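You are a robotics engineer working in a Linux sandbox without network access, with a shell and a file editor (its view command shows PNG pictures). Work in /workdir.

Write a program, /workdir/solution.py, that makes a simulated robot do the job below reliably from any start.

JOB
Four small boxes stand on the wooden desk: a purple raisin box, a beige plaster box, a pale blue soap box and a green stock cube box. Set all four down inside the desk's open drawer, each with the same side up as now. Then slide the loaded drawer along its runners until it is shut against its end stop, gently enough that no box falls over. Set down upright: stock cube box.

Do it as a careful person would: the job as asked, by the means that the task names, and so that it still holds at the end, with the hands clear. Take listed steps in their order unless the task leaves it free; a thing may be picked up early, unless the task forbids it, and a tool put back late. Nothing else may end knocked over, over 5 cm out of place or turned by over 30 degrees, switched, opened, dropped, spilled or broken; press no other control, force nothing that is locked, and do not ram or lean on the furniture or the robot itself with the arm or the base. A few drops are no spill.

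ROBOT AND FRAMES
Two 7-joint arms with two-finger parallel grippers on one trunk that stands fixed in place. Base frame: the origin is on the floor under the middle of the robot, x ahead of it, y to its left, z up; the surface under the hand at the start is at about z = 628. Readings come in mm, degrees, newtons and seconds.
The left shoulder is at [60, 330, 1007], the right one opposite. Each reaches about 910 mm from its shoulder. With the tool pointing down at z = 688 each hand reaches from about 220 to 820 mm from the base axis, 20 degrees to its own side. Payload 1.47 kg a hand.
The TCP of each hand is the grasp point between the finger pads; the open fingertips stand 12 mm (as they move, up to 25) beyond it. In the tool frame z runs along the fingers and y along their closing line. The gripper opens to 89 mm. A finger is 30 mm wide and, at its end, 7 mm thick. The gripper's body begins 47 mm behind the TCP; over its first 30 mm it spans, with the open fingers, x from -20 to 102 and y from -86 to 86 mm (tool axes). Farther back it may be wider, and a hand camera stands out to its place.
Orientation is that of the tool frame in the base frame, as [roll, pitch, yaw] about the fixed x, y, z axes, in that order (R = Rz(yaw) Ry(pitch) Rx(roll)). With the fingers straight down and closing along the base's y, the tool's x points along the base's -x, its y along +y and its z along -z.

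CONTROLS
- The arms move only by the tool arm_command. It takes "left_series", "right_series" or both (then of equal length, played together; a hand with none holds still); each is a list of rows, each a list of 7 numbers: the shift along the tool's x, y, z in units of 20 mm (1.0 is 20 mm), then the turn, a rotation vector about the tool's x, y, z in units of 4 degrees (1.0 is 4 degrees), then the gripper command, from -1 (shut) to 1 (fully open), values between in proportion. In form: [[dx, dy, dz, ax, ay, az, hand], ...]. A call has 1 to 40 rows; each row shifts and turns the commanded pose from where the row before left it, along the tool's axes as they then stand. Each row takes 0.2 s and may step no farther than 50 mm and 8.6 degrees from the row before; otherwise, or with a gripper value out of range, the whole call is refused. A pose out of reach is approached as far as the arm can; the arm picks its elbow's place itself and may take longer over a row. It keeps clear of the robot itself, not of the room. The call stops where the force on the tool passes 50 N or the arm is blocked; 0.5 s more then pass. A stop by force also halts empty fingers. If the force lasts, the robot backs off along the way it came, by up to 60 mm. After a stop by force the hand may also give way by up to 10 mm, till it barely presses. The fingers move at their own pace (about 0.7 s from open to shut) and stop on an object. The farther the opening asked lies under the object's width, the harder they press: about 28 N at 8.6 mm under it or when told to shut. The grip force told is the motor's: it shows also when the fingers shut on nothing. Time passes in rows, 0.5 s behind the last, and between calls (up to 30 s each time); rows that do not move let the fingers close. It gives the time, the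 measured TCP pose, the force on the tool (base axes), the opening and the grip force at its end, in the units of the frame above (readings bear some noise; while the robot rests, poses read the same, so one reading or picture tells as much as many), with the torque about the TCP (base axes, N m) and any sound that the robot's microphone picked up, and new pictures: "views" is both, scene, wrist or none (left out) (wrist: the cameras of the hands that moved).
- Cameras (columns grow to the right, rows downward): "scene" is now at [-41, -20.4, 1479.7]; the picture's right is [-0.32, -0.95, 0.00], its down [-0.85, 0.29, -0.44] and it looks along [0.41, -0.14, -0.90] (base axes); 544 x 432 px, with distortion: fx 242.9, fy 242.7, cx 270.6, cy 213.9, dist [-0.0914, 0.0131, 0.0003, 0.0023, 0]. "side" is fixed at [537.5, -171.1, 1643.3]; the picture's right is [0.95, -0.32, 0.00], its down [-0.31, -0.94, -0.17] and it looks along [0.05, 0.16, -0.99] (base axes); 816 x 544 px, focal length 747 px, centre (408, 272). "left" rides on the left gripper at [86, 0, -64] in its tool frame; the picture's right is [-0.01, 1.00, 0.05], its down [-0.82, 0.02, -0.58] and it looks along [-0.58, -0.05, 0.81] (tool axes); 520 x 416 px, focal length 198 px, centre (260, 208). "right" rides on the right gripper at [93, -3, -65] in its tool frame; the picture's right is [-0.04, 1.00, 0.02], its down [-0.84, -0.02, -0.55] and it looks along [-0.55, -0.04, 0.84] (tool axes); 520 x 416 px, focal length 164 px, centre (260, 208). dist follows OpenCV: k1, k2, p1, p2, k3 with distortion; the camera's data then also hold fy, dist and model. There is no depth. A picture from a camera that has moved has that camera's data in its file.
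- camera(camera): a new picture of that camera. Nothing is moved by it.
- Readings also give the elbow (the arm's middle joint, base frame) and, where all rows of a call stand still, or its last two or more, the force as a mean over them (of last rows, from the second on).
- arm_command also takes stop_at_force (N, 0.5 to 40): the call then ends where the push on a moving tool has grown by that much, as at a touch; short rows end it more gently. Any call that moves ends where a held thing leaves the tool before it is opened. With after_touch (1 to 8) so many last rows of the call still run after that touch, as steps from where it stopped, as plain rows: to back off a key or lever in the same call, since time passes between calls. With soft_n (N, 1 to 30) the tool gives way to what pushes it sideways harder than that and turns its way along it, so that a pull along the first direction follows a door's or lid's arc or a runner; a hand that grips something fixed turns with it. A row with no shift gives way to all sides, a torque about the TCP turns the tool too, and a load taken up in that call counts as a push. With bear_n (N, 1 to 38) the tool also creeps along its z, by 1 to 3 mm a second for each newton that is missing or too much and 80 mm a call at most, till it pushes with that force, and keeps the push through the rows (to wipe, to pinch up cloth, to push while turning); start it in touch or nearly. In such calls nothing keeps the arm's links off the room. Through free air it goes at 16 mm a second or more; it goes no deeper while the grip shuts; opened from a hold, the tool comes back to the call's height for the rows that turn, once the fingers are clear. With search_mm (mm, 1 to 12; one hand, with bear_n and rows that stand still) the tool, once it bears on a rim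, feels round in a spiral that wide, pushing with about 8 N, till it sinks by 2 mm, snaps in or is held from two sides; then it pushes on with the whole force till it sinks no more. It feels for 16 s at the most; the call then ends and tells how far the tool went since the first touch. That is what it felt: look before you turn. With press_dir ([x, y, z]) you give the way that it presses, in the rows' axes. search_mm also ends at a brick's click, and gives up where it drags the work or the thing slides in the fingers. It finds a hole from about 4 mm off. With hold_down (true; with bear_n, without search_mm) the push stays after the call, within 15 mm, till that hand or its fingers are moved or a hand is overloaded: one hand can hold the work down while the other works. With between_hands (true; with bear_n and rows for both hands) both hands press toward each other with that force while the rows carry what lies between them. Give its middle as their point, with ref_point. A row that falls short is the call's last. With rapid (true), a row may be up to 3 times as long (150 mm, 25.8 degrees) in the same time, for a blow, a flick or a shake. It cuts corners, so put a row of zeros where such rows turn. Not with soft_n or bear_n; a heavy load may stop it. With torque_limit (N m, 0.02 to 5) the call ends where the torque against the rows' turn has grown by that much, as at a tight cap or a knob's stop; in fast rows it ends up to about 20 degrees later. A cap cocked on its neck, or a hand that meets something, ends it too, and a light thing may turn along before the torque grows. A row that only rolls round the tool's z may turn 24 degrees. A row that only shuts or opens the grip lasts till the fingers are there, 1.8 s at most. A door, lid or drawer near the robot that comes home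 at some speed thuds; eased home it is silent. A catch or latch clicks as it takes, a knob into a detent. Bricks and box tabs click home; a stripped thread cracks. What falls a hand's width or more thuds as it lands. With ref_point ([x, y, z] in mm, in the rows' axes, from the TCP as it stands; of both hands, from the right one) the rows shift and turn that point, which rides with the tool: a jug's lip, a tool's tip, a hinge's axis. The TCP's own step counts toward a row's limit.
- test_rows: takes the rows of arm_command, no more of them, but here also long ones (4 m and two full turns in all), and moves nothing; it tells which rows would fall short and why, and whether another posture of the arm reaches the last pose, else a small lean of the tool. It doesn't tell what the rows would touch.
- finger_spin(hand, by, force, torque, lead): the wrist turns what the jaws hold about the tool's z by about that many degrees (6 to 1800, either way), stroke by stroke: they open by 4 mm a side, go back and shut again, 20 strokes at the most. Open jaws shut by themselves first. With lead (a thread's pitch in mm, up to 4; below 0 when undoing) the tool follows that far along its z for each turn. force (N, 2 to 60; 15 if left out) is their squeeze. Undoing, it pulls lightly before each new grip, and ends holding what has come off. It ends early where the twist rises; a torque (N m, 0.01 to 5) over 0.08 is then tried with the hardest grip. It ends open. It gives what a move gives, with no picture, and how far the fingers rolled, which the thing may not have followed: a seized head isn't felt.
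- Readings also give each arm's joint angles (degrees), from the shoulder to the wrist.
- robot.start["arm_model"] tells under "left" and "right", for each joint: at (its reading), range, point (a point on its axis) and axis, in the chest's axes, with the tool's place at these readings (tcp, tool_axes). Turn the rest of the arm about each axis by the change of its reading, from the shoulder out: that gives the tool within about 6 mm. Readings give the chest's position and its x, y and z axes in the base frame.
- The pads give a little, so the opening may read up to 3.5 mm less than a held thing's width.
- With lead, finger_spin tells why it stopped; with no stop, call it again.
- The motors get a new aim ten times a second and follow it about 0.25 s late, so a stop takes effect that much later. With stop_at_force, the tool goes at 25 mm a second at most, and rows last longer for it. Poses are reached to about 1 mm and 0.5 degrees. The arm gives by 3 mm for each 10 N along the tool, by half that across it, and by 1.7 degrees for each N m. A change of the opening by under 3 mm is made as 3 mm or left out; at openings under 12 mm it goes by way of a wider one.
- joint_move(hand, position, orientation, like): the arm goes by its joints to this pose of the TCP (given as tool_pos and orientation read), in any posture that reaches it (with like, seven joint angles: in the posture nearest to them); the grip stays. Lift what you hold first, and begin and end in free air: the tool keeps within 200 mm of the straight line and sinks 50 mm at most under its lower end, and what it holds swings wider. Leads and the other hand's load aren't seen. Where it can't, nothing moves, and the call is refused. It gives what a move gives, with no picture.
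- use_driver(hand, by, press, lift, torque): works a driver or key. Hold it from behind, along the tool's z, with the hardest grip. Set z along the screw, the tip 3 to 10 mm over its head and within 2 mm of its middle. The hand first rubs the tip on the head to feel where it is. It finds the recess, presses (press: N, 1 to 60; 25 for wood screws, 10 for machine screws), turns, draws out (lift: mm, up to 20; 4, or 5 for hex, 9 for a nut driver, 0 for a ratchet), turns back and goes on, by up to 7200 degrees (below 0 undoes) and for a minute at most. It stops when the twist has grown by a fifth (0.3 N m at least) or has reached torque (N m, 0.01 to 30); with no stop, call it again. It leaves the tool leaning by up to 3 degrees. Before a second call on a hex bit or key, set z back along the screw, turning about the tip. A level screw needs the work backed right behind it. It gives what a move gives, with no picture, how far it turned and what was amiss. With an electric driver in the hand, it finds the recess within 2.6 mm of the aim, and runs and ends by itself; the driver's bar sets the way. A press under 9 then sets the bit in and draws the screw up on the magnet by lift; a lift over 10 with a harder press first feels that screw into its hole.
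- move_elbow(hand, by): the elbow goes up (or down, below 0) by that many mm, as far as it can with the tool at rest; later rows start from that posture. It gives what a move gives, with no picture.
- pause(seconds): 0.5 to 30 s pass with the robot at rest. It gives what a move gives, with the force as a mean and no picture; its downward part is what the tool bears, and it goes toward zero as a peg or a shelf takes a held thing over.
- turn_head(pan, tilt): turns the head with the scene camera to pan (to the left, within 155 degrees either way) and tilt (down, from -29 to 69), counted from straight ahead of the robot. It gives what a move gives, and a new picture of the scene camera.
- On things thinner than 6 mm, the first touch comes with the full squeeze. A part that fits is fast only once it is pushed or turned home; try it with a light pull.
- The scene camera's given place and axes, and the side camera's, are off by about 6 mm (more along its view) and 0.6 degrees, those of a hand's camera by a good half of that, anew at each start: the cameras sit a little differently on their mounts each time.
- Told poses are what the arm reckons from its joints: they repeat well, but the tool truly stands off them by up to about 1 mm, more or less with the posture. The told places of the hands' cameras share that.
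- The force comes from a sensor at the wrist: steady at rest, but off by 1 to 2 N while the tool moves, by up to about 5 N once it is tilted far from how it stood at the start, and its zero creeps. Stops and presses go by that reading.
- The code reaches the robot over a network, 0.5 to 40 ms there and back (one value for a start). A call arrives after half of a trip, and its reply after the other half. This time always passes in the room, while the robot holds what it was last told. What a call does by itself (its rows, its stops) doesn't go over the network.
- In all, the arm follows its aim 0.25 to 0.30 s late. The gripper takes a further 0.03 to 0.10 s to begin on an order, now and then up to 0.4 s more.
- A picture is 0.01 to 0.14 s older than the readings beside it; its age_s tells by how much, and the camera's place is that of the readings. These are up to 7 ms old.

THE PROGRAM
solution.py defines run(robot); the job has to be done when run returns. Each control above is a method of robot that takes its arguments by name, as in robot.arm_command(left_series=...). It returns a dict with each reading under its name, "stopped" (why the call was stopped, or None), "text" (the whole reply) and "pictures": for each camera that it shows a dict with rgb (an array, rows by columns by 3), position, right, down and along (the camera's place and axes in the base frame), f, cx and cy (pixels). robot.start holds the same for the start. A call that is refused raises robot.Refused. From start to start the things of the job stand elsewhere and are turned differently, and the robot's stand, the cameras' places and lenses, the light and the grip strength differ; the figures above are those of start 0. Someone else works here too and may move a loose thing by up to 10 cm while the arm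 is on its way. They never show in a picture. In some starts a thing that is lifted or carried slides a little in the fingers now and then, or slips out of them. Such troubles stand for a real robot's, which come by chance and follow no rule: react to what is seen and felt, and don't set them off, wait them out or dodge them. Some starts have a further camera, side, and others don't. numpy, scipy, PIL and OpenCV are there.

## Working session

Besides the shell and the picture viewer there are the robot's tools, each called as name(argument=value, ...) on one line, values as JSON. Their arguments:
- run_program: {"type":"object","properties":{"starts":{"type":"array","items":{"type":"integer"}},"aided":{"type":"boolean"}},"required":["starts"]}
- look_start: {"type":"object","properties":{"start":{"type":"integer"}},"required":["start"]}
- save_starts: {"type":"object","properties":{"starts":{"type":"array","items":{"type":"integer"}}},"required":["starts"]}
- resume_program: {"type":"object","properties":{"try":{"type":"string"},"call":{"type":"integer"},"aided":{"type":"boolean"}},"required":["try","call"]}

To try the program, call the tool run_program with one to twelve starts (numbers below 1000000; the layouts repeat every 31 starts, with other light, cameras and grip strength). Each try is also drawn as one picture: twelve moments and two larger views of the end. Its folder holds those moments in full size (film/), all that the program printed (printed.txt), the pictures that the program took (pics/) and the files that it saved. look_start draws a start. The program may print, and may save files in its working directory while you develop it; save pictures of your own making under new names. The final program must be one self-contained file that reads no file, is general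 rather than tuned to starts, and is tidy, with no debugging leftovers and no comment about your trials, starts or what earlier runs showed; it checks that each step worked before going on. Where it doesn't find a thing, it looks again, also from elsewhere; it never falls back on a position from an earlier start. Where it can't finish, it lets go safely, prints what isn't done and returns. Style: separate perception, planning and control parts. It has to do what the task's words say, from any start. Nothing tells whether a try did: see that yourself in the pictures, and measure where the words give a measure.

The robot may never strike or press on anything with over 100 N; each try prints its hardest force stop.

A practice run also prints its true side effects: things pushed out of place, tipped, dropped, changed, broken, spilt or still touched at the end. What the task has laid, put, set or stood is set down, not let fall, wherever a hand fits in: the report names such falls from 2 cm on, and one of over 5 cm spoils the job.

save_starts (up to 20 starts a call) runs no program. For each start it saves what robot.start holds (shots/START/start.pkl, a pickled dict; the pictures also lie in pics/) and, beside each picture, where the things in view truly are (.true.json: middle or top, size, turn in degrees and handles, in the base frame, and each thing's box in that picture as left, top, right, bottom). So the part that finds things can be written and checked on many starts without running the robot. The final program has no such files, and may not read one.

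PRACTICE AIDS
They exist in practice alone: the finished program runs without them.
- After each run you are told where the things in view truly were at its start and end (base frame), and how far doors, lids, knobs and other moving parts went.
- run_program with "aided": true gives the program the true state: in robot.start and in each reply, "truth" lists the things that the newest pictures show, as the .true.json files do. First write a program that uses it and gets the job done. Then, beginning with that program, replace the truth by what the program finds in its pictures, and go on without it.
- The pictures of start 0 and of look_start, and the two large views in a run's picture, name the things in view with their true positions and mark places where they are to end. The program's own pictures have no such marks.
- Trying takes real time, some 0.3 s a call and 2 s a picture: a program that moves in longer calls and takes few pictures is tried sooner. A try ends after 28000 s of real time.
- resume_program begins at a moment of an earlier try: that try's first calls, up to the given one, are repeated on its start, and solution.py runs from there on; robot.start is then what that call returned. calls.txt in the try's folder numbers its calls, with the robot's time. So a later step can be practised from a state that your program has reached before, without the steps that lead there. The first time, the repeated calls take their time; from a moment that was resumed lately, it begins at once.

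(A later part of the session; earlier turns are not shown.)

View /workdir/v/a.png

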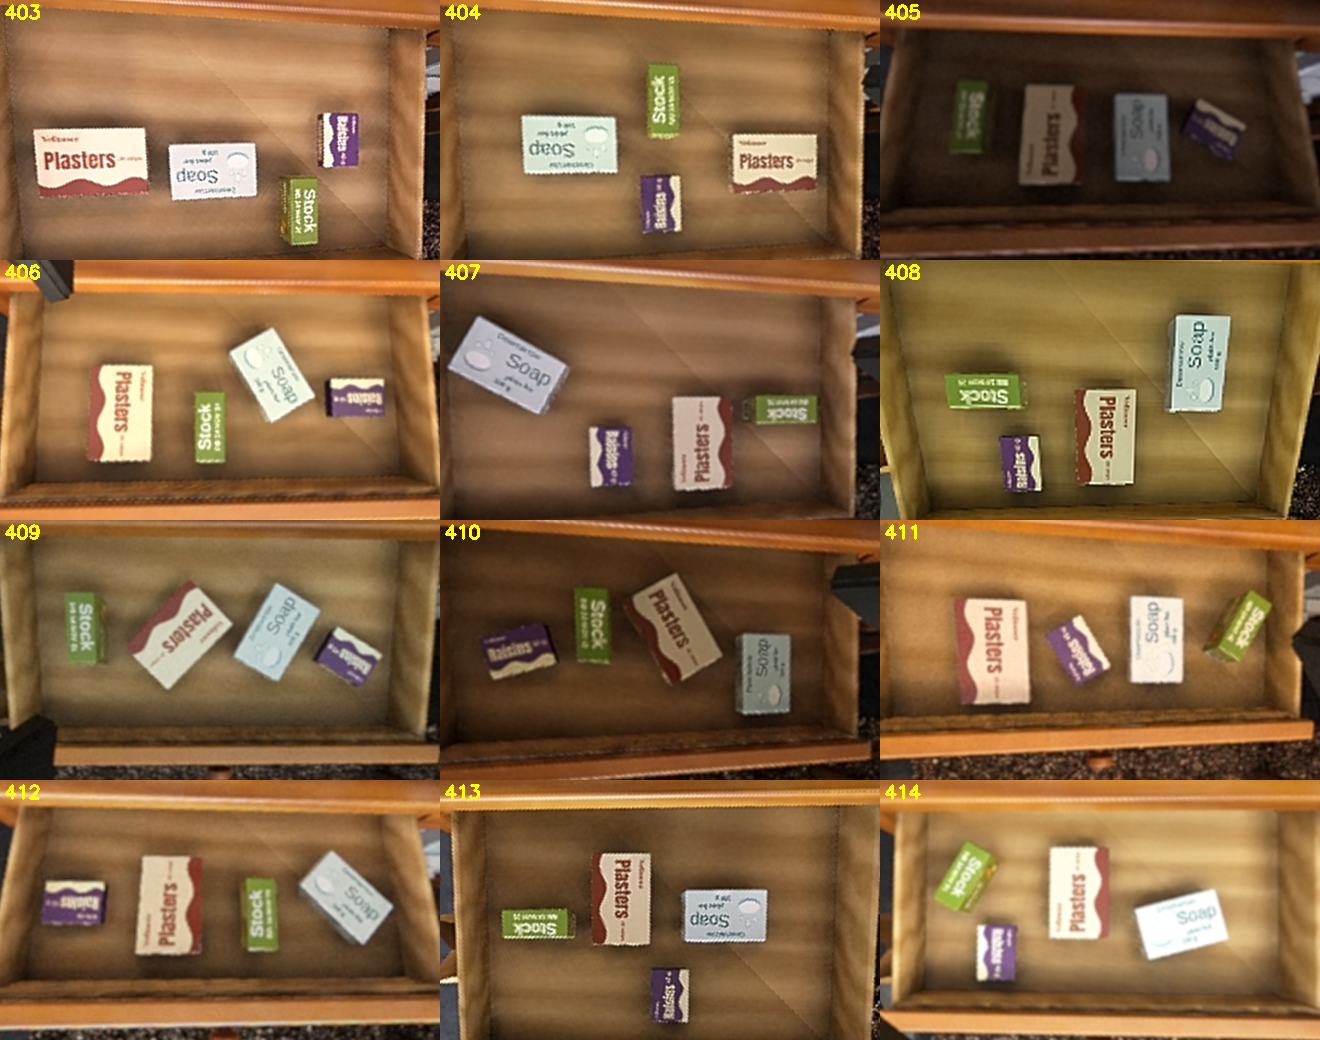

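View /workdir/runs/029_start407/film.png

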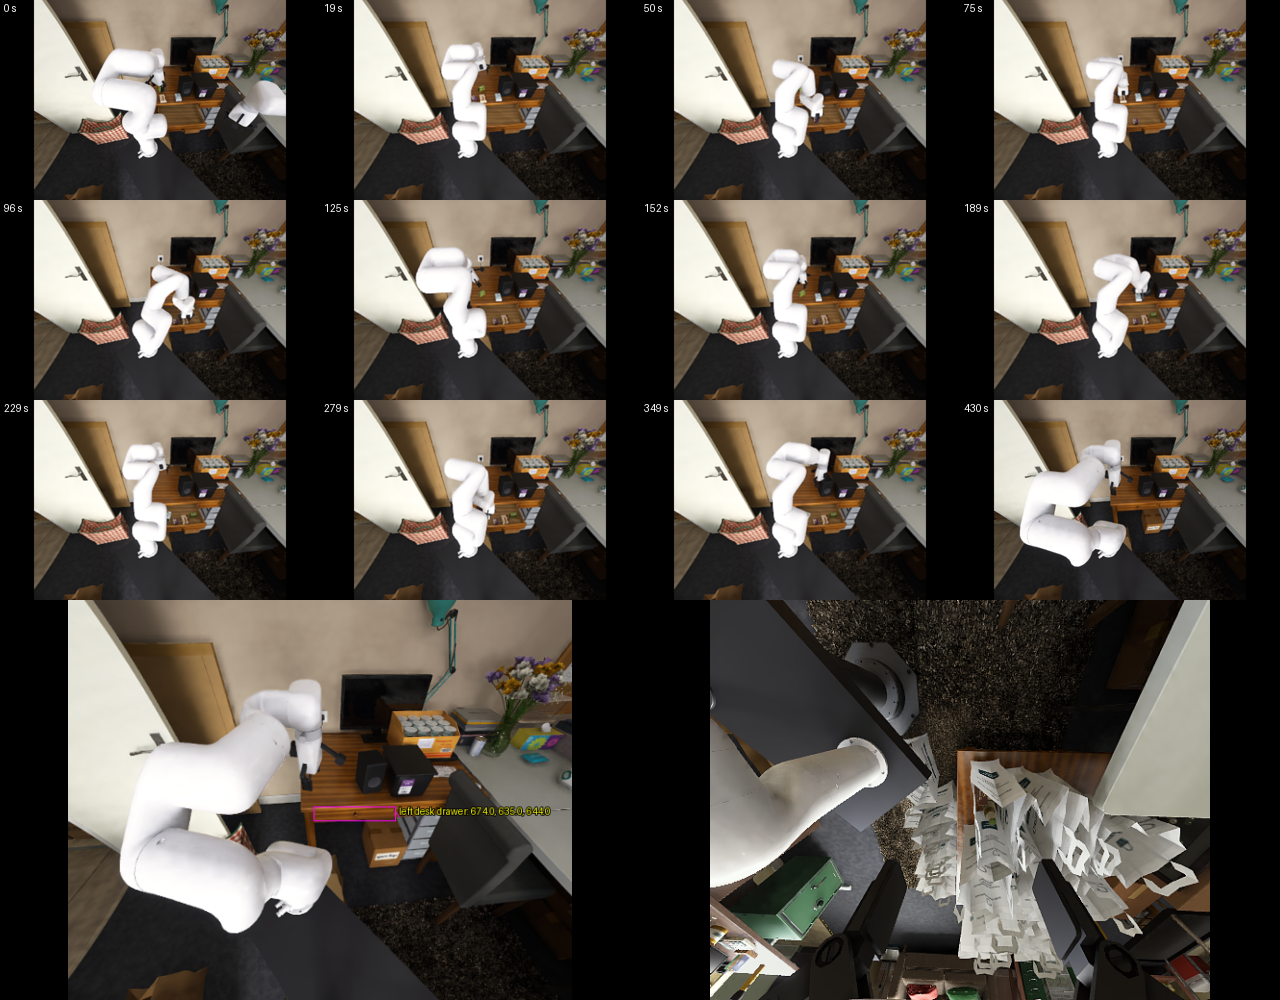

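```bash
cd /workdir && cp solution.py solution_r29_final.py && sed -n 1,620p solution.py
```

```text
"""Put four small boxes into the desk's open drawer and slide the drawer shut.

The file has five parts: geometry and models, perception, planning, control, and the job.
Lengths are in mm and angles in radians, unless a name says otherwise.

The desk frame has its origin on the desk's top, at the front edge over the middle of the
drawer; its x runs toward the back of the desk, y to the left and z up.
"""
import functools
import itertools
from collections import Counter
from dataclasses import dataclass, field, replace

import cv2
import numpy as np
from scipy import ndimage
from scipy.sparse.csgraph import dijkstra
from scipy.spatial.distance import cdist
from scipy.spatial.transform import Rotation

# ======================================================================================
# Geometry and models
# ======================================================================================

HANDS = ("left", "right")
DEG = np.pi / 180
X, Y, Z = np.eye(3)


def other(hand):
    return HANDS[1 - HANDS.index(hand)]


def shift(x=0.0, y=0.0, z=0.0):
    """A translation as a 4 x 4 pose; arrays give a stack of poses."""
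    offset = np.stack(np.broadcast_arrays(x, y, z), -1)
    pose = np.tile(np.eye(4), offset.shape[:-1] + (1, 1))
    pose[..., :3, 3] = offset
    return pose


def turn(axis, angle):
    """A rotation about a unit axis as a 4 x 4 pose; an array gives a stack of poses."""
    k = np.zeros((4, 4))
    k[:3, :3] = [[0, -axis[2], axis[1]], [axis[2], 0, -axis[0]], [-axis[1], axis[0], 0]]
    angle = np.asarray(angle, float)[..., None, None]
    return np.eye(4) + np.sin(angle) * k + (1 - np.cos(angle)) * (k @ k)


def make_pose(position, rotation):
    pose = np.eye(4)
    pose[:3, :3], pose[:3, 3] = rotation, position
    return pose


def level_pose(x, y, z, yaw):
    return shift(x, y, z) @ turn(Z, yaw)


def inverse(pose):
    return np.linalg.inv(pose)


def apply(pose, points):
    """Points (n, 3) carried by one pose or by a stack of poses."""
    return points @ np.swapaxes(pose[..., :3, :3], -1, -2) + pose[..., None, :3, 3]


def norm(vectors):
    return np.sqrt(np.einsum("...i,...i->...", vectors, vectors))


def rotation_vector(matrix):
    return Rotation.from_matrix(matrix).as_rotvec()


def between(start, end, steps):
    """Poses evenly along the straight way from start (left out) to end."""
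    share = np.arange(1, steps + 1)[:, None] / steps
    poses = shift(*(start[:3, 3] + share * (end[:3, 3] - start[:3, 3])).T)
    swing = rotation_vector(start[:3, :3].T @ end[:3, :3])
    poses[:, :3, :3] = start[:3, :3] @ Rotation.from_rotvec(share * swing).as_matrix()
    return poses


def grid(*axes):
    """Every combination of the given values, as one flat array for each axis."""
    return [a.ravel() for a in np.meshgrid(*axes, indexing="ij")]


def lattice(xs, ys, z, step):
    """A table of points that covers a level rectangle."""
    x, y = np.meshgrid(*(np.arange(low, max(low, high) + 1e-6, step) for low, high in (xs, ys)),
                       indexing="ij")
    return np.dstack([x, y, np.full(x.shape, z)])


def spread_out(points, ranked, count):
    """The first few of the ranked indices whose points lie well apart."""
    ranked, picked = np.array(ranked, int), []
    while len(ranked) and len(picked) < count:
        picked.append(ranked[0])
        ranked = ranked[norm(points[ranked] - points[ranked[0]]) > 35]
    return picked


CORNERS = np.array(list(itertools.product((-1.0, 1.0), repeat=3)))
EDGES = np.array([pair for pair in itertools.combinations(range(8), 2)
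                  if norm(CORNERS[pair[0]] - CORNERS[pair[1]]) == 2])
ROLLS = [make_pose(0, np.round(axes)) for axes in Rotation.create_group("O").as_matrix()]


@dataclass(eq=False)
class Block:
    """A cuboid, by the pose of its middle and its half sizes."""
    pose: np.ndarray
    half: np.ndarray

    @staticmethod
    def spanning(frame, xs, ys, zs):
        ends = np.array([xs, ys, zs], float)
        return Block(frame @ shift(*ends.mean(1)), np.abs(ends[:, 1] - ends[:, 0]) / 2)

    def local(self, points):
        return (points - self.pose[:3, 3]) @ self.pose[:3, :3]

    def at(self, shares):
        """Points given in shares (-1 to 1) of the half sizes."""
        return apply(self.pose, shares * self.half)

    def grown(self, by):
        return Block(self.pose, self.half + by)

    def distance(self, points):
        over = np.abs(self.local(points)) - self.half
        deepest = np.maximum(np.maximum(over[..., 0], over[..., 1]), over[..., 2])
        return norm(np.maximum(over, 0)) + np.minimum(deepest, 0)

    def edges(self, count):
        """For `count` points on each edge: place, step to the next, and the two faces' normals."""
        one, two = CORNERS[EDGES.T]
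        shares = one + ((np.arange(count) + 0.5) / count)[:, None, None] * (two - one)
        faces = np.array([np.diag(middle)[middle != 0] for middle in (one + two) / 2])
        steps = (two - one) * self.half / count
        axes = np.concatenate([steps[:, None], faces], 1) @ self.pose[:3, :3].T
        return np.concatenate([self.at(shares.reshape(-1, 3))[:, None],
                               np.tile(axes, (count, 1, 1))], 1)

    def hides(self, eye, points):
        """Which of the points the block hides from the eye."""
        start = self.local(eye)
        ray = self.local(points) - start + 1e-9
        one, two = (-self.half - start) / ray, (self.half - start) / ray
        enter, leave = np.minimum(one, two).max(-1), np.maximum(one, two).min(-1)
        return (enter < leave) & (enter < 1) & (leave > 0)


# ---- The things of the job ----

BOX_SIZES = {"raisin box": (60, 42, 22), "plaster box": (100, 65, 25),
             "soap box": (88, 56, 30), "stock cube box": (70, 30, 50)}
# In newtons: the cartons that are not filled tight would be dented by more.
GRIP_FORCES = {"raisin box": 12, "plaster box": 8, "soap box": 15, "stock cube box": 8}


def heading(pose):
    return np.arctan2(pose[1, 0], pose[0, 0])


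@dataclass(eq=False)
class Box(Block):
    """A box, with its steepest axis as z. `up` is the side that has to end on top."""
    name: str = ""
    up: np.ndarray = field(default_factory=Z.copy)
    askew: bool = False     # it leans or lies on something

    @property
    def middle(self):
        return self.pose[:3, 3]

    @property
    def rolls_needed(self):
        """The quarter turns, each about the fingers' closing line, that bring it right side up."""
        if abs(self.up[2]) > 0.5:
            return 0 if self.up[2] > 0 else 2
        return 1 if 2 * self.half @ np.abs(np.cross(self.up, Z)) < WIDEST_GRIP else 2

    def recast(self, roll):
        """The same box in the same place, with its axes named as they are after a roll."""
        axes = np.round(roll[:3, :3])
        return replace(self, pose=self.pose @ roll.T, half=np.abs(axes) @ self.half,
                       up=axes @ self.up)

    def propped(self, side, height):
        """The box as it would lie with one side, given in its own axes, raised by this much."""
        edge = shift(*-(side + Z) * self.half)
        tilt = turn(np.cross(side, Z), np.arctan2(height, 2 * abs(side @ self.half)))
        return replace(self, pose=self.pose @ edge @ tilt @ inverse(edge), askew=True)

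    @property
    def measures(self):
        """The middle of its foot, its heading, pitch and roll, and its half sizes."""
        x, y, z = self.pose[2, :3]
        return np.r_[self.at(-Z)[0], heading(self.pose), -np.arcsin(x), np.arctan2(y, z), self.half]

    @measures.setter
    def measures(self, values):
        self.half = values[6:]
        self.pose = (level_pose(*values[:4]) @ turn(Y, values[4]) @ turn(X, values[5])
                     @ shift(z=self.half[2]))

    def expected(self):
        """What the measures are taken to be before any picture, and how nearly."""
        half = np.sort(BOX_SIZES[self.name])[np.argsort(np.argsort(self.half))] / 2
        leaning = np.full(2, 0.3 if self.askew else 1e-5)
        return (np.r_[self.measures[:4], self.measures[4:6] * self.askew, half],
                np.r_[20, 20, 20, 0.3, leaning, 0.02 * half])

    def parts(self):
        """The blocks to trace in pictures, with their colours (if plain) and points to an edge."""
        top = Block(self.pose @ shift(z=self.half[2]), self.half * (1, 1, 1e-3))
        return [(self, None, 6), (top, None, 11)]


def outline_balls(half):
    """Points over a cuboid's surface, and a close row of balls round its foot."""
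    coarse, fine = ([np.linspace(-1, 1, int(2 * h // step) + 2) for h in half] for step in (24, 8))
    surface, foot = np.transpose(grid(*coarse)), np.transpose(grid(*fine[:2], [-1]))
    surface, foot = surface[np.abs(surface).max(1) == 1], foot[np.abs(foot[:, :2]).max(1) == 1]
    return np.c_[np.vstack([surface, foot]) * half, np.repeat([0, 2.5], [len(surface), len(foot)])]


@dataclass(eq=False)
class Desk:
    """The desk and its drawer. The sizes are first guesses, which the pictures refine."""
    frame: np.ndarray
    opening: float
    floor: float = -108.0
    left_end: float = 282.0
    slab: float = 27.0
    front_half: float = 217.0
    front_top: float = -30.5
    wall_half: float = 211.5
    wall_top: float = -46.0

    SIZES = ("floor", "left_end", "slab", "front_half", "front_top", "wall_half", "wall_top")
    USUAL_HEIGHT = 740.0
    FRONT_THICK = 19.0
    FRONT_HIGH = 88.0
    WALL = 12.0
    DEPTH = 700.0
    RECESS = 17.0       # of the shut drawer's face behind the desk's edge

    @property
    def measures(self):
        return np.r_[self.frame[:3, 3], heading(self.frame), self.opening,
                     [getattr(self, size) for size in self.SIZES]]

    @measures.setter
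    def measures(self, values):
        self.frame, self.opening = level_pose(*values[:4]), values[4]
        vars(self).update(zip(self.SIZES, values[5:]))

    def expected(self):
        x, y, _, yaw, opening = self.measures[:5]
        sizes = np.array([getattr(Desk, size) for size in self.SIZES])
        return (np.r_[x, y, self.USUAL_HEIGHT, yaw, opening, sizes],
                np.r_[20, 20, 5, 0.1, 20, 1 + 0.01 * np.abs(sizes)])

    def parts(self):
        near_top = self.block((0, 1200), (-700, self.left_end), (-self.slab, 0))
        body = self.block((self.face + self.FRONT_THICK, 200), (-self.wall_half, self.wall_half),
                          (self.floor - 8, self.wall_top))
        return [(near_top, ("veneer",), 60), (self.front(), ("veneer",), 16),
                (body, ("lining",), 24)]

    @property
    def face(self):
        return self.RECESS - self.opening

    @property
    def inside(self):
        """The x and y ranges of the drawer's floor that lie open to above."""
        half = self.wall_half - self.WALL
        return (self.face + self.FRONT_THICK + self.WALL, 0.0), (-half, half)

    def block(self, xs, ys, zs):
        return Block.spanning(self.frame, xs, ys, zs)

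    def to_base(self, points):
        return np.asarray(points, float) @ self.frame[:3, :3].T + self.frame[:3, 3]

    def local(self, points):
        return (points - self.frame[:3, 3]) @ self.frame[:3, :3]

    def top(self):
        return self.block((0, self.DEPTH), (-900, self.left_end), (-self.slab, 0))

    def front(self):
        return self.block((self.face, self.face + self.FRONT_THICK),
                          (-self.front_half, self.front_half),
                          (self.front_top - self.FRONT_HIGH, self.front_top))

    def walls(self):
        (near, _), (_, half) = self.inside
        heights = (self.floor - 8, self.wall_top)
        sides = [self.block((near - self.WALL, 60), (s * half, s * (half + self.WALL)), heights)
                 for s in (-1, 1)]
        return sides + [self.block((near - self.WALL, near), (-half, half), heights)]

    def knob(self):
        middle = self.front_top - self.FRONT_HIGH / 2
        return self.block((self.face - 33, self.face), (-14, 14), (middle - 14, middle + 14))

    def supports(self):
        """The top, with the room under it that no hand can sink into, and the drawer's floor."""
        (near, _), ys = self.inside
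        return [self.block((0, self.DEPTH), (-900, self.left_end), (-700, 0)),
                self.block((near, 60), ys, (self.floor - 15, self.floor))]

    def underframe(self):
        return self.block((self.RECESS, self.DEPTH), (-900, self.left_end - 10), (-700, -self.slab))

    def flanks(self):
        """The underframe to either side of the drawer."""
        return [self.block((self.RECESS - 5, self.DEPTH), ys, (-700, -self.slab))
                for ys in ((-900, -self.wall_half), (self.wall_half, self.left_end - 10))]

    def fittings(self):
        return [self.front(), self.knob(), *self.walls(), self.underframe()]

    def screens(self):
        """What can hide the inside of the drawer."""
        return [self.top(), self.front(), *self.walls()]

    def keep_out(self):
        """Room that the job does not need, and where other furniture stands."""
        return [self.block((-500, 60), (-1500, -390), (-700, 290)),     # the seat at the desk
                self.block((50, 700), (-1500, -180), (0, 220)),         # the far end of the top
                self.block((510, 700), (-1500, 60), (0, 500)),          # the back of the top
                self.block((680, 900), (-1500, 2000), (-700, 1500)),    # the wall
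                self.block((130, 700), (830, 2000), (-700, 1500))]      # the doorway

    def unexplored(self):
        """Room where things may stand, for as long as it has not been looked over."""
        return [self.block((0, 700), (-900, 30), (0, 230)),
                self.block((-380, 700), (-300, 350), (-200, 110))]

    def beneath(self, point):
        """The nearest spot on the top or well within the drawer, in the desk frame."""
        x, y, _ = self.local(point)
        return (x, y, 0.0) if x > 25 else (self.inside[0][0] / 2, np.clip(y, -120, 120), self.floor)

    def holds(self, box):
        """Whether the box is in the drawer."""
        x, y, z = self.local(box.middle)
        return x > self.face and abs(y) < self.wall_half and z < 0

    def shuts_over(self, box):
        return self.holds(box) and self.local(box.at(CORNERS))[:, 2].max() < self.wall_top + 10

    def way_out(self, box):
        """The shift that takes a box in the drawer from under the top, so that it can rise."""
        under = max(self.local(box.at(CORNERS))[:, 0].max() + 6, 0) * self.holds(box)
        return min(under, 4) * Z - under * self.frame[:3, 0]


# ---- The robot ----

FULL_GAP = 88.8
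WIDEST_GRIP = 80.0
DOWN = turn(Y, np.pi)


def knuckle_angle(gap):
    return np.arcsin((gap / 2 - 9) / 55)


def fingertip(gap):
    """How far the fingertips stand beyond the TCP; the linkage swings them out as it shuts."""
    return 55 * np.cos(knuckle_angle(gap)) - 30


def pad_balls(gap):
    """The finger pads as rows of x, y, z and radius in the tool frame."""
    x, y, back = grid((-12.8, -4.3, 4.3, 12.8), (-1, 1), (3.2, 12, 22, 34))
    return np.c_[x, y * (gap / 2 + 3.2), fingertip(gap) - back, np.full(x.size, 3.2)]


def linkage_balls(gap):
    """What carries the pads."""
    tip, side, swing = fingertip(gap), gap / 2, knuckle_angle(gap) + 22 * DEG
    half = [(x, side + 8.5, tip - back, 4) for x in (-5, 5) for back in (14, 24, 34)]
    half += [(x, side + 11, tip - 46, 7) for x in (-9, 0, 9)]
    half += [(0, side + 18.5, tip - 53.5, 9), (0, side + 26, tip - 61, 9)]
    half += [(0, 35 + r * np.sin(swing), r * np.cos(swing) - 91, 11) for r in (30, 49)]
    return np.array(half + [(x, -y, z, r) for x, y, z, r in half])


def housing_balls(lens):
    """The gripper's body and what is mounted on it, given the camera's pose on the tool."""
    balls = [(x, y, -57, 13) for x in (-13, 13) for y in (-39, -13, 13, 39)]
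    balls += [(x, y, -80, 21) for x in (-9, 9) for y in (-32, 0, 32)]
    balls += [(x, y, -106, 26) for x in (-8, 8) for y in (-26, 0, 26)]
    balls += [(x, y, -132, 31) for x in (-7, 7) for y in (-18, 18)]
    balls += [(-46, y, z, 14) for y in (-7, 7) for z in (-91, -111)]
    balls += [(0, 0, -163, 41), (0, -44, -165, 14)]
    camera = lens[:3, 3] - 15 * lens[:3, 2]
    balls += [(*(camera + s * ([35, 0, -124] - camera)), 10) for s in (0.4, 0.6, 0.8)]
    return np.array(balls + [(*camera, 25)])


def carried(pose, balls):
    """Centres and radii of balls that ride on a pose or on a stack of poses."""
    return apply(pose, balls[:, :3]), balls[:, 3]


class Arm:
    """Kinematics and shape of one arm. The methods take stacks of postures or poses."""

    # Link number, centre (from the shoulder, with all joints at zero) and radius.
    SHAPE = [(1, 0, 0, 0, 68), (1, 0, 0, 80, 58), (1, 0, 0, 150, 56), (2, 0, 0, 220, 56),
             (2, 52, -22, 293, 56), (2, 52, 22, 293, 56), (3, -22, 0, 345, 56),
             (3, -25, 0, 410, 56), (4, -25, 0, 470, 58), (4, -25, 0, 530, 58),
             (4, -25, 0, 585, 60), (4, -25, -22, 636, 50), (4, -25, 22, 636, 50),
             (5, -101, 0, 628, 47), (5, -101, 0, 672, 45), (5, -70, 0, 660, 45)]
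    LEVER = 300.0   # the shift that weighs as much as a turn of one radian

    def __init__(self, model, chest, lens):
        self.rest = np.radians(model["at"])
        low, high = np.radians(model["range"]).T
        self.low, self.high = low + 8 * DEG, high - 8 * DEG
        self.low[[3, 5]] = 34 * DEG, -45 * DEG      # neither stretched out nor folded up
        self.high[[3, 5]] = 165 * DEG, 150 * DEG
        self.points = apply(chest, np.array(model["point"], float))
        axes = np.array(model["axis"], float) @ chest[:3, :3].T
        self.axes = axes / norm(axes)[:, None]
        tool_axes = Rotation.from_matrix(np.array(model["tool_axes"]).T).as_matrix()
        self.rest_tool = chest @ make_pose(model["tcp"], tool_axes)
        self.shoulder = self.points[0]
        self.sense = np.sign(self.axes[0, 2])
        self.lens = lens
        self.housing = housing_balls(lens)
        zero = self.links(np.zeros(7))
        self.shape = [(link, apply(inverse(zero[link]), (self.shoulder + centre)[None]))
                      for link, *centre, _ in self.SHAPE]
        self.radii = np.array([ball[-1] for ball in self.SHAPE], float)

    def links(self, q):
        """The motion of each link away from the rest posture."""
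        frames, frame = [], np.eye(4)
        for i, (point, axis) in enumerate(zip(self.points, self.axes)):
            step = turn(axis, q[..., i] - self.rest[i])
            step[..., :3, 3] = point - step[..., :3, :3] @ point
            frame = frame @ step
            frames.append(frame)
        return frames

    def tool(self, q):
        return self.links(q)[-1] @ self.rest_tool

    def hand_balls(self, gap):
        return np.vstack([pad_balls(gap), linkage_balls(gap), self.housing])

    def link_balls(self, q):
        frames = self.links(q)
        return np.concatenate([apply(frames[i], at) for i, at in self.shape], -2), self.radii

    def coarse_balls(self, q):
        """The whole arm in one posture, for the other arm to keep away from."""
        hand = np.array([(0, 0, -130, 65), (0, -40, -40, 62), (0, 40, -40, 62), (85, 0, -82, 40)])
        return np.vstack([np.column_stack(self.link_balls(q)),
                          np.column_stack(carried(self.tool(q), hand))])

    def _correction(self, q, goals, free):
        """One damped least-squares step toward the goals, and the distance left."""
        frames = np.stack(self.links(q), 1)
        tool = frames[:, -1] @ self.rest_tool
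        axes = np.einsum("njab,jb->nja", frames[..., :3, :3], self.axes)
        points = np.einsum("njab,jb->nja", frames[..., :3, :3], self.points) + frames[..., :3, 3]
        sweep = np.cross(axes, tool[:, None, :3, 3] - points) / self.LEVER
        columns = np.concatenate([sweep, axes], -1) * free[..., None]
        error = np.c_[(goals[:, :3, 3] - tool[:, :3, 3]) / self.LEVER,
                      rotation_vector(goals[:, :3, :3] @ tool[:, :3, :3].transpose(0, 2, 1))]
        square = columns.transpose(0, 2, 1) @ columns + 3e-4 * np.eye(6)
        step = (columns @ np.linalg.solve(square, error[..., None]))[..., 0]
        step *= np.minimum(1, 0.45 / (np.abs(step).max(1, keepdims=True) + 1e-9))
        return step, norm(error) * self.LEVER

    def solve(self, goals, seeds=None, slack=0.0, rounds=16):
        """Postures for the goals, from the seeds or else with the elbow up, and which reach."""
        q = self.elbow_up(goals) if seeds is None else np.broadcast_to(seeds, (len(goals), 7))
        q, free = q.copy(), np.ones((len(goals), 7))
        low, high = self.low - slack, self.high + slack
        busy = np.arange(len(goals))
        for _ in range(rounds):
            step, left = self._correction(q[busy], goals[busy], free[busy])
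            busy, step = busy[left > 0.2], step[left > 0.2]
            if not len(busy):
                break
            wanted = q[busy] + step
            q[busy] = np.clip(wanted, low, high)
            free[busy] = np.where(q[busy] == wanted, 1.0, 0.02)
        return q, ~np.isin(np.arange(len(goals)), busy)

    def follow(self, q, ways):
        """The postures along straight moves, given as (step, move, 4, 4), and which get through."""
        postures, through = [], np.ones(len(q), bool)
        for goals in ways:
            q, reached = self.solve(goals, q, slack=4 * DEG, rounds=6)
            through &= reached & (np.minimum(q - self.low, self.high - q).min(1) > -3.9 * DEG)
            postures.append(q)
        return np.array(postures), through

    def elbow_up(self, goals):
        """Rough postures for the goals, with the arm in a vertical plane."""
        wrist = goals[:, :3, 3] - 247 * goals[:, :3, 2] - self.shoulder
        bearing = np.arctan2(wrist[:, 1], wrist[:, 0])
        outward = goals[:, 0, 2] * np.cos(bearing) + goals[:, 1, 2] * np.sin(bearing)
        q = np.tile(np.radians([0.0, 15, 0, 105, 0, 60, 0]), (len(goals), 1))
        q[:, 0] = self.sense * bearing
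        q[:, 5] -= np.arctan2(outward, -goals[:, 2, 2])
        rest = self.tool(q)[:, :3, :3].transpose(0, 2, 1) @ goals[:, :3, :3]
        roll = np.arctan2(rest[:, 1, 0] - rest[:, 0, 1], rest[:, 0, 0] + rest[:, 1, 1])
        q[:, 6] = self.sense * roll
        return np.clip(q, self.low, self.high)

    def strain(self, q):
        """A cost for postures that are near a limit, stretched, or have the elbow swung out."""
        frames = self.links(q)
        elbow = apply(frames[2], self.points[3:4])[..., 0, :] - self.shoulder
        wrist = apply(frames[3], self.points[4:5])[..., 0, :] - self.shoulder
        across = np.cross(elbow, wrist)
        swung = np.abs(across[..., 2]) / norm(across)
        room = np.minimum(q - self.low, self.high - q)
        return (np.maximum(1 - room / (15 * DEG), 0) ** 2).sum(-1) * 1.5 + 4 * swung ** 2


# ======================================================================================
# Perception
# ======================================================================================

# A tone is log(red / green), log(green / blue) and the log of the brightness against the
# desk's. A printed or shaded surface shows the tones of streaks: from, to and spread.
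TOP_TONE, FLOOR_TONE, GREY_TONE = (0.48, 0.68, 0.0), (0.28, 0.43, 0.25), (0.08, 0.06, 4.5)
PALETTE = {
    "veneer": [((0.40, 0.45, 0.20), (0.62, 1.10, -0.60), (0.04, 0.15, 0.24)),
               ((0.45, 0.50, 0.10), (0.28, 0.24, 0.50), (0.035, 0.07, 0.15))],
    "lining": [((0.23, 0.36, 0.45), (0.35, 0.56, -0.20), (0.025, 0.07, 0.22))],
    "dark": [((0.02, 0.02, -0.35), (0.15, 0.13, -1.60), (0.06, 0.07, 0.22))],
    "paper": [((0.00, 0.03, 0.85), (0.13, 0.30, 0.80), (0.05, 0.07, 0.22))],
    "blue": [((-0.11, -0.03, 0.80), (0.02, 0.04, 0.20), (0.05, 0.055, 0.20))],
    "purple": [((0.12, -0.08, 0.40), (0.48, -0.50, -0.40), (0.07, 0.10, 0.30))],
    "maroon": [((0.18, 0.13, 0.55), (0.78, 0.32, -0.35), (0.07, 0.08, 0.22))],
    "green": [((-0.04, 0.33, 0.55), (-0.12, 1.20, -0.10), (0.06, 0.09, 0.20)),
              ((0.02, 0.45, 0.10), (0.08, 1.00, -0.80), (0.07, 0.17, 0.22))]}
WOOD = ("veneer", "lining")
GLARE = 245     # a pixel this bright in all colours shows no print
BOX_COLOURS = {"raisin box": ("purple",), "plaster box": ("paper", "maroon"),
               "soap box": ("paper", "blue"), "stock cube box": ("green",)}


def streak_likelihood(tones, start, end, spread):
    start, end, spread = np.float32([start, end, spread])
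    way, offset = (end - start) / spread, (tones - start) / spread
    along = offset @ way
    share = np.clip(along / (way @ way), 0, 1)
    square = norm(offset) ** 2 - 2 * share * along + share ** 2 * (way @ way)
    return (1 + square / 6) ** -4.5 / (spread.prod() * (2.35 + norm(way)))


def sample(image, pixels):
    """The image's values at a table of pixel places."""
    return cv2.remap(image, np.float32(pixels), None, cv2.INTER_LINEAR,
                     borderMode=cv2.BORDER_REPLICATE)


def camera_pose(picture):
    axes = np.c_[picture["right"], picture["down"], picture["along"]]
    return make_pose(picture["position"], Rotation.from_matrix(axes).as_matrix())


class Mount:
    """How far a camera sits off its told place: a shift and a turn, in its own axes."""

    def __init__(self, millimetres, degrees):
        self.spread = np.r_[millimetres * np.array([1, 1, 2]), np.full(3, degrees * DEG)]
        self.offset = np.eye(4)

    @property
    def measures(self):
        return np.r_[self.offset[:3, 3], rotation_vector(self.offset[:3, :3])]

    @measures.setter
    def measures(self, values):
        self.offset = make_pose(values[:3], Rotation.from_rotvec(values[3:]).as_matrix())

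    def expected(self):
        return np.zeros(6), self.spread


@dataclass(eq=False)
class Fingertips:
    """The ends of a hand's fingers. Their known place tells how its camera is mounted."""
    tool: np.ndarray
    gap: float
    measures: tuple = ()

    def expected(self):
        return (), ()

    def _pads(self, start, end):
        tip, side = fingertip(self.gap), self.gap / 2
        return [Block.spanning(self.tool, (-13.7, 15.2), (s * side, s * (side + 7.6)),
                               (tip - start, tip - end)) for s in (-1, 1)]

    def parts(self):
        return [(pad, None, 14) for pad in self._pads(2.2, 32)]

    def roots(self):
```

run_program(starts=[415,416,417,418,419,420,421,422,423])

```text
start 415: the program ran to its end; ended at 311 s after 157 calls; force stops 0; side effects: none; picture: runs/030_start415/film.png
truly, at the start (base frame, mm): box of raisins middle [714.0, 206.0, 746.0], turned 33.0 degrees; inside of the left desk drawer top [633.0, -31.0, 627.0], turned -86.0 degrees; box of plasters middle [881.0, 59.0, 747.0], turned 175.0 degrees; soap box middle [712.0, 53.0, 750.0], turned 102.0 degrees; stock cube box middle [866.0, 210.0, 760.0], turned 35.0 degrees; left desk drawer middle [624.0, -32.0, 641.0], slid to 247.2 (shut 0.0, open 300.0)
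truly, at the end (base frame, mm): box of raisins middle [872.0, 95.0, 638.0], turned 4.0 degrees; box of plasters middle [858.0, -136.0, 639.0], turned 124.0 degrees; soap box middle [803.0, -26.0, 642.0], turned 49.0 degrees; stock cube box middle [796.0, 88.0, 652.0], turned 94.0 degrees; left desk drawer middle [871.0, -15.0, 641.0], slid to -0.0 (shut 0.0, open 300.0)
truly, parts that move: left desk drawer slides from 0 (shut) to 300 (open) mm: 247.2 at the start, -0 to 247.2 on the way, -0 at the end
Looking again, as the raisin box does not show where it was expected.
All four boxes are in the shut drawer.

start 416: the program ran to its end; ended at 309 s after 151 calls; force stops 0; side effects: none; picture: runs/030_start416/film.png
truly, at the start (base frame, mm): box of raisins middle [829.0, -52.0, 751.0], turned -159.0 degrees; inside of the left desk drawer top [578.0, -78.0, 632.0], turned -92.0 degrees; box of plasters middle [711.0, 21.0, 752.0], turned -2.0 degrees; soap box middle [698.0, -88.0, 755.0], turned -2.0 degrees; stock cube box middle [757.0, 132.0, 765.0], turned 83.0 degrees; left desk drawer middle [570.0, -77.0, 647.0], slid to 255.3 (shut 0.0, open 300.0); speaker middle [783.0, -173.0, 835.0], turned -87.0 degrees; storage box lid middle [785.0, -366.0, 896.0], turned -92.0 degrees; storage box middle [785.0, -366.0, 815.0], turned -92.0 degrees
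truly, at the end (base frame, mm): box of raisins middle [789.0, 65.0, 643.0], turned -91.0 degrees; box of plasters middle [756.0, -77.0, 644.0], turned -2.0 degrees; soap box middle [784.0, -184.0, 647.0], turned -92.0 degrees; stock cube box middle [720.0, -191.0, 657.0], turned 89.0 degrees; left desk drawer middle [825.0, -85.0, 647.0], slid to -0.0 (shut 0.0, open 300.0)
truly, parts that move: left desk drawer slides from 0 (shut) to 300 (open) mm: 255.3 at the start, -0 to 255.3 on the way, -0 at the end
All four boxes are in the shut drawer.

start 417: the program ran to its end; ended at 342 s after 166 calls; force stops 0; side effects: none; picture: runs/030_start417/film.png
truly, at the start (base frame, mm): box of raisins middle [670.0, 185.0, 751.0], turned 27.0 degrees; inside of the left desk drawer top [769.0, -14.0, 632.0], turned -48.0 degrees; box of plasters middle [907.0, 271.0, 752.0], turned -139.0 degrees; soap box middle [813.0, 17.0, 755.0], turned -46.0 degrees; stock cube box middle [797.0, 168.0, 765.0], turned 13.0 degrees; left desk drawer middle [763.0, -20.0, 647.0], slid to 224.6 (shut 0.0, open 300.0)
truly, at the end (base frame, mm): box of raisins middle [823.0, 106.0, 643.0], turned 41.0 degrees; box of plasters middle [934.0, 59.0, 644.0], turned 147.0 degrees; soap box middle [807.0, 193.0, 647.0], turned 72.0 degrees; stock cube box middle [882.0, 163.0, 657.0], turned 27.0 degrees; left desk drawer middle [931.0, 130.0, 647.0], slid to -0.0 (shut 0.0, open 300.0)
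truly, parts that move: left desk drawer slides from 0 (shut) to 300 (open) mm: 224.6 at the start, -0 to 224.6 on the way, -0 at the end
Looking again, as the stock cube box does not show where it was expected.
All four boxes are in the shut drawer.

start 418: the program ran to its end; ended at 266 s after 134 calls; force stops 0; side effects: none; picture: runs/030_start418/film.png
truly, at the start (base frame, mm): box of raisins middle [430.0, 594.0, 755.0], turned -30.0 degrees; inside of the left desk drawer top [483.0, 319.0, 636.0], turned -43.0 degrees; box of plasters middle [665.0, 602.0, 756.0], turned -71.0 degrees; soap box middle [585.0, 417.0, 759.0], turned 47.0 degrees; stock cube box middle [564.0, 556.0, 769.0], turned 109.0 degrees; left desk drawer middle [478.0, 313.0, 651.0], slid to 275.6 (shut 0.0, open 300.0); speaker middle [698.0, 420.0, 839.0], turned -35.0 degrees
truly, at the end (base frame, mm): box of raisins middle [642.0, 430.0, 647.0], turned -133.0 degrees; box of plasters middle [604.0, 543.0, 648.0], turned -43.0 degrees; soap box middle [741.0, 471.0, 651.0], turned 46.0 degrees; stock cube box middle [695.0, 367.0, 661.0], turned 47.0 degrees; left desk drawer middle [667.0, 514.0, 651.0], slid to -0.0 (shut 0.0, open 300.0)
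truly, parts that move: left desk drawer slides from 0 (shut) to 300 (open) mm: 275.6 at the start, -0 to 275.6 on the way, -0 at the end
All four boxes are in the shut drawer.

start 419: the program ran to its end; ended at 264 s after 131 calls; force stops 0; side effects: none; picture: runs/030_start419/film.png
truly, at the start (base frame, mm): box of raisins middle [675.0, 184.0, 743.0], turned -35.0 degrees; inside of the left desk drawer top [609.0, -58.0, 624.0], turned -89.0 degrees; box of plasters middle [723.0, 45.0, 744.0], turned -139.0 degrees; soap box middle [703.0, -64.0, 747.0], turned 1.0 degrees; stock cube box middle [844.0, 40.0, 757.0], turned -119.0 degrees; left desk drawer middle [601.0, -58.0, 638.0], slid to 228.5 (shut 0.0, open 300.0); speaker middle [787.0, -143.0, 827.0], turned -81.0 degrees; storage box lid middle [800.0, -338.0, 888.0], turned -89.0 degrees; storage box middle [800.0, -338.0, 807.0], turned -89.0 degrees
truly, at the end (base frame, mm): box of raisins middle [772.0, 63.0, 635.0], turned -90.0 degrees; box of plasters middle [773.0, -128.0, 636.0], turned 46.0 degrees; soap box middle [753.0, -21.0, 639.0], turned 0.0 degrees; stock cube box middle [828.0, 61.0, 649.0], turned -89.0 degrees; left desk drawer middle [830.0, -56.0, 638.0], slid to -0.0 (shut 0.0, open 300.0)
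truly, parts that move: left desk drawer slides from 0 (shut) to 300 (open) mm: 228.5 at the start, -0 to 228.5 on the way, -0 at the end
All four boxes are in the shut drawer.

start 420: the program ran to its end; ended at 258 s after 128 calls; force stops 0; side effects: none; picture: runs/030_start420/film.png
truly, at the start (base frame, mm): box of raisins middle [370.0, 600.0, 753.0], turned 113.0 degrees; inside of the left desk drawer top [482.0, 343.0, 634.0], turned -42.0 degrees; box of plasters middle [514.0, 554.0, 755.0], turned -74.0 degrees; soap box middle [590.0, 453.0, 757.0], turned 48.0 degrees; stock cube box middle [570.0, 660.0, 767.0], turned -179.0 degrees; left desk drawer middle [476.0, 337.0, 649.0], slid to 288.6 (shut 0.0, open 300.0)
truly, at the end (base frame, mm): box of raisins middle [686.0, 556.0, 645.0], turned 48.0 degrees; box of plasters middle [759.0, 499.0, 647.0], turned -132.0 degrees; soap box middle [567.0, 621.0, 649.0], turned 138.0 degrees; stock cube box middle [615.0, 522.0, 659.0], turned 138.0 degrees; left desk drawer middle [669.0, 552.0, 649.0], slid to -0.0 (shut 0.0, open 300.0)
truly, parts that move: left desk drawer slides from 0 (shut) to 300 (open) mm: 288.6 at the start, -0 to 288.6 on the way, -0 at the end
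All four boxes are in the shut drawer.

start 421: the program ran to its end; ended at 402 s after 200 calls; force stops 0; side effects: none; picture: runs/030_start421/film.png
truly, at the start (base frame, mm): box of raisins middle [762.0, 133.0, 755.0], turned -90.0 degrees; inside of the left desk drawer top [484.0, -101.0, 636.0], turned -95.0 degrees; box of plasters middle [618.0, 12.0, 756.0], turned -26.0 degrees; soap box middle [571.0, -84.0, 759.0], turned 175.0 degrees; stock cube box middle [782.0, 30.0, 769.0], turned -146.0 degrees; left desk drawer middle [475.0, -101.0, 650.0], slid to 235.1 (shut 0.0, open 300.0); speaker middle [646.0, -200.0, 839.0], turned -92.0 degrees; storage box lid middle [652.0, -400.0, 900.0], turned -95.0 degrees; storage box middle [652.0, -400.0, 819.0], turned -95.0 degrees
truly, at the end (base frame, mm): box of raisins middle [650.0, -50.0, 647.0], turned -95.0 degrees; box of plasters middle [657.0, -154.0, 648.0], turned -50.0 degrees; soap box middle [629.0, -243.0, 651.0], turned 159.0 degrees; stock cube box middle [635.0, 12.0, 661.0], turned -5.0 degrees; left desk drawer middle [709.0, -122.0, 650.0], slid to -0.0 (shut 0.0, open 300.0); storage box lid middle [652.0, -400.0, 900.0], turned -95.0 degrees; speaker middle [646.0, -200.0, 839.0], turned -92.0 degrees; storage box middle [652.0, -400.0, 819.0], turned -95.0 degrees
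truly, parts that move: left desk drawer slides from 0 (shut) to 300 (open) mm: 235.1 at the start, -0 to 235.1 on the way, -0 at the end
Looking again, as the soap box does not show where it was expected.
All four boxes are in the shut drawer.

start 422: the program ran to its end; ended at 388 s after 199 calls; force stops 0; side effects: none; picture: runs/030_start422/film.png
truly, at the start (base frame, mm): box of raisins middle [579.0, -84.0, 743.0], turned -80.0 degrees; inside of the left desk drawer top [426.0, -164.0, 624.0], turned -94.0 degrees; box of plasters middle [737.0, 14.0, 745.0], turned -53.0 degrees; soap box middle [567.0, -181.0, 747.0], turned -4.0 degrees; stock cube box middle [709.0, -128.0, 757.0], turned -162.0 degrees; left desk drawer middle [418.0, -163.0, 639.0], slid to 277.0 (shut 0.0, open 300.0); storage box lid middle [642.0, -462.0, 888.0], turned -94.0 degrees; speaker middle [645.0, -268.0, 827.0], turned -90.0 degrees; storage box middle [642.0, -462.0, 807.0], turned -94.0 degrees; sealed water cup middle [858.0, -565.0, 899.0], turned -94.0 degrees
truly, at the end (base frame, mm): box of raisins middle [694.0, -37.0, 635.0], turned -94.0 degrees; box of plasters middle [669.0, -306.0, 637.0], turned -94.0 degrees; soap box middle [678.0, -185.0, 639.0], turned -94.0 degrees; stock cube box middle [614.0, -101.0, 649.0], turned 176.0 degrees; left desk drawer middle [694.0, -183.0, 639.0], slid to -0.0 (shut 0.0, open 300.0); storage box lid middle [642.0, -462.0, 888.0], turned -94.0 degrees
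truly, parts that move: left desk drawer slides from 0 (shut) to 300 (open) mm: 277 at the start, -0 to 277 on the way, -0 at the end
Looking again, as the raisin box does not show where it was expected.
Looking again, as the plaster box does not show where it was expected.
All four boxes are in the shut drawer.

start 423: the program ran to its end; ended at 339 s after 151 calls; force stops 0; side effects: none; picture: runs/030_start423/film.png
truly, at the start (base frame, mm): box of raisins middle [612.0, 77.0, 755.0], turned -69.0 degrees; inside of the left desk drawer top [558.0, -113.0, 636.0], turned -89.0 degrees; box of plasters middle [772.0, -43.0, 757.0], turned -118.0 degrees; soap box middle [664.0, -52.0, 759.0], turned -99.0 degrees; stock cube box middle [710.0, 112.0, 769.0], turned -169.0 degrees; left desk drawer middle [550.0, -113.0, 651.0], slid to 200.0 (shut 0.0, open 300.0); speaker middle [707.0, -193.0, 839.0], turned -82.0 degrees; storage box lid middle [723.0, -392.0, 900.0], turned -89.0 degrees; storage box middle [723.0, -392.0, 819.0], turned -89.0 degrees
truly, at the end (base frame, mm): box of raisins middle [681.0, 35.0, 647.0], turned 136.0 degrees; box of plasters middle [680.0, -134.0, 649.0], turned -13.0 degrees; soap box middle [676.0, -244.0, 651.0], turned -134.0 degrees; stock cube box middle [661.0, -48.0, 661.0], turned -164.0 degrees; left desk drawer middle [750.0, -110.0, 651.0], slid to -0.0 (shut 0.0, open 300.0)
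truly, parts that move: left desk drawer slides from 0 (shut) to 300 (open) mm: 200 at the start, -0 to 200 on the way, -0 at the end; right desk drawer slides from 0 (shut) to 300 (open) mm: -0 at the start, -0 to -0 on the way, -0 at the end
Looking again, as the fingers met something on their way round the soap box.
All four boxes are in the shut drawer.
```

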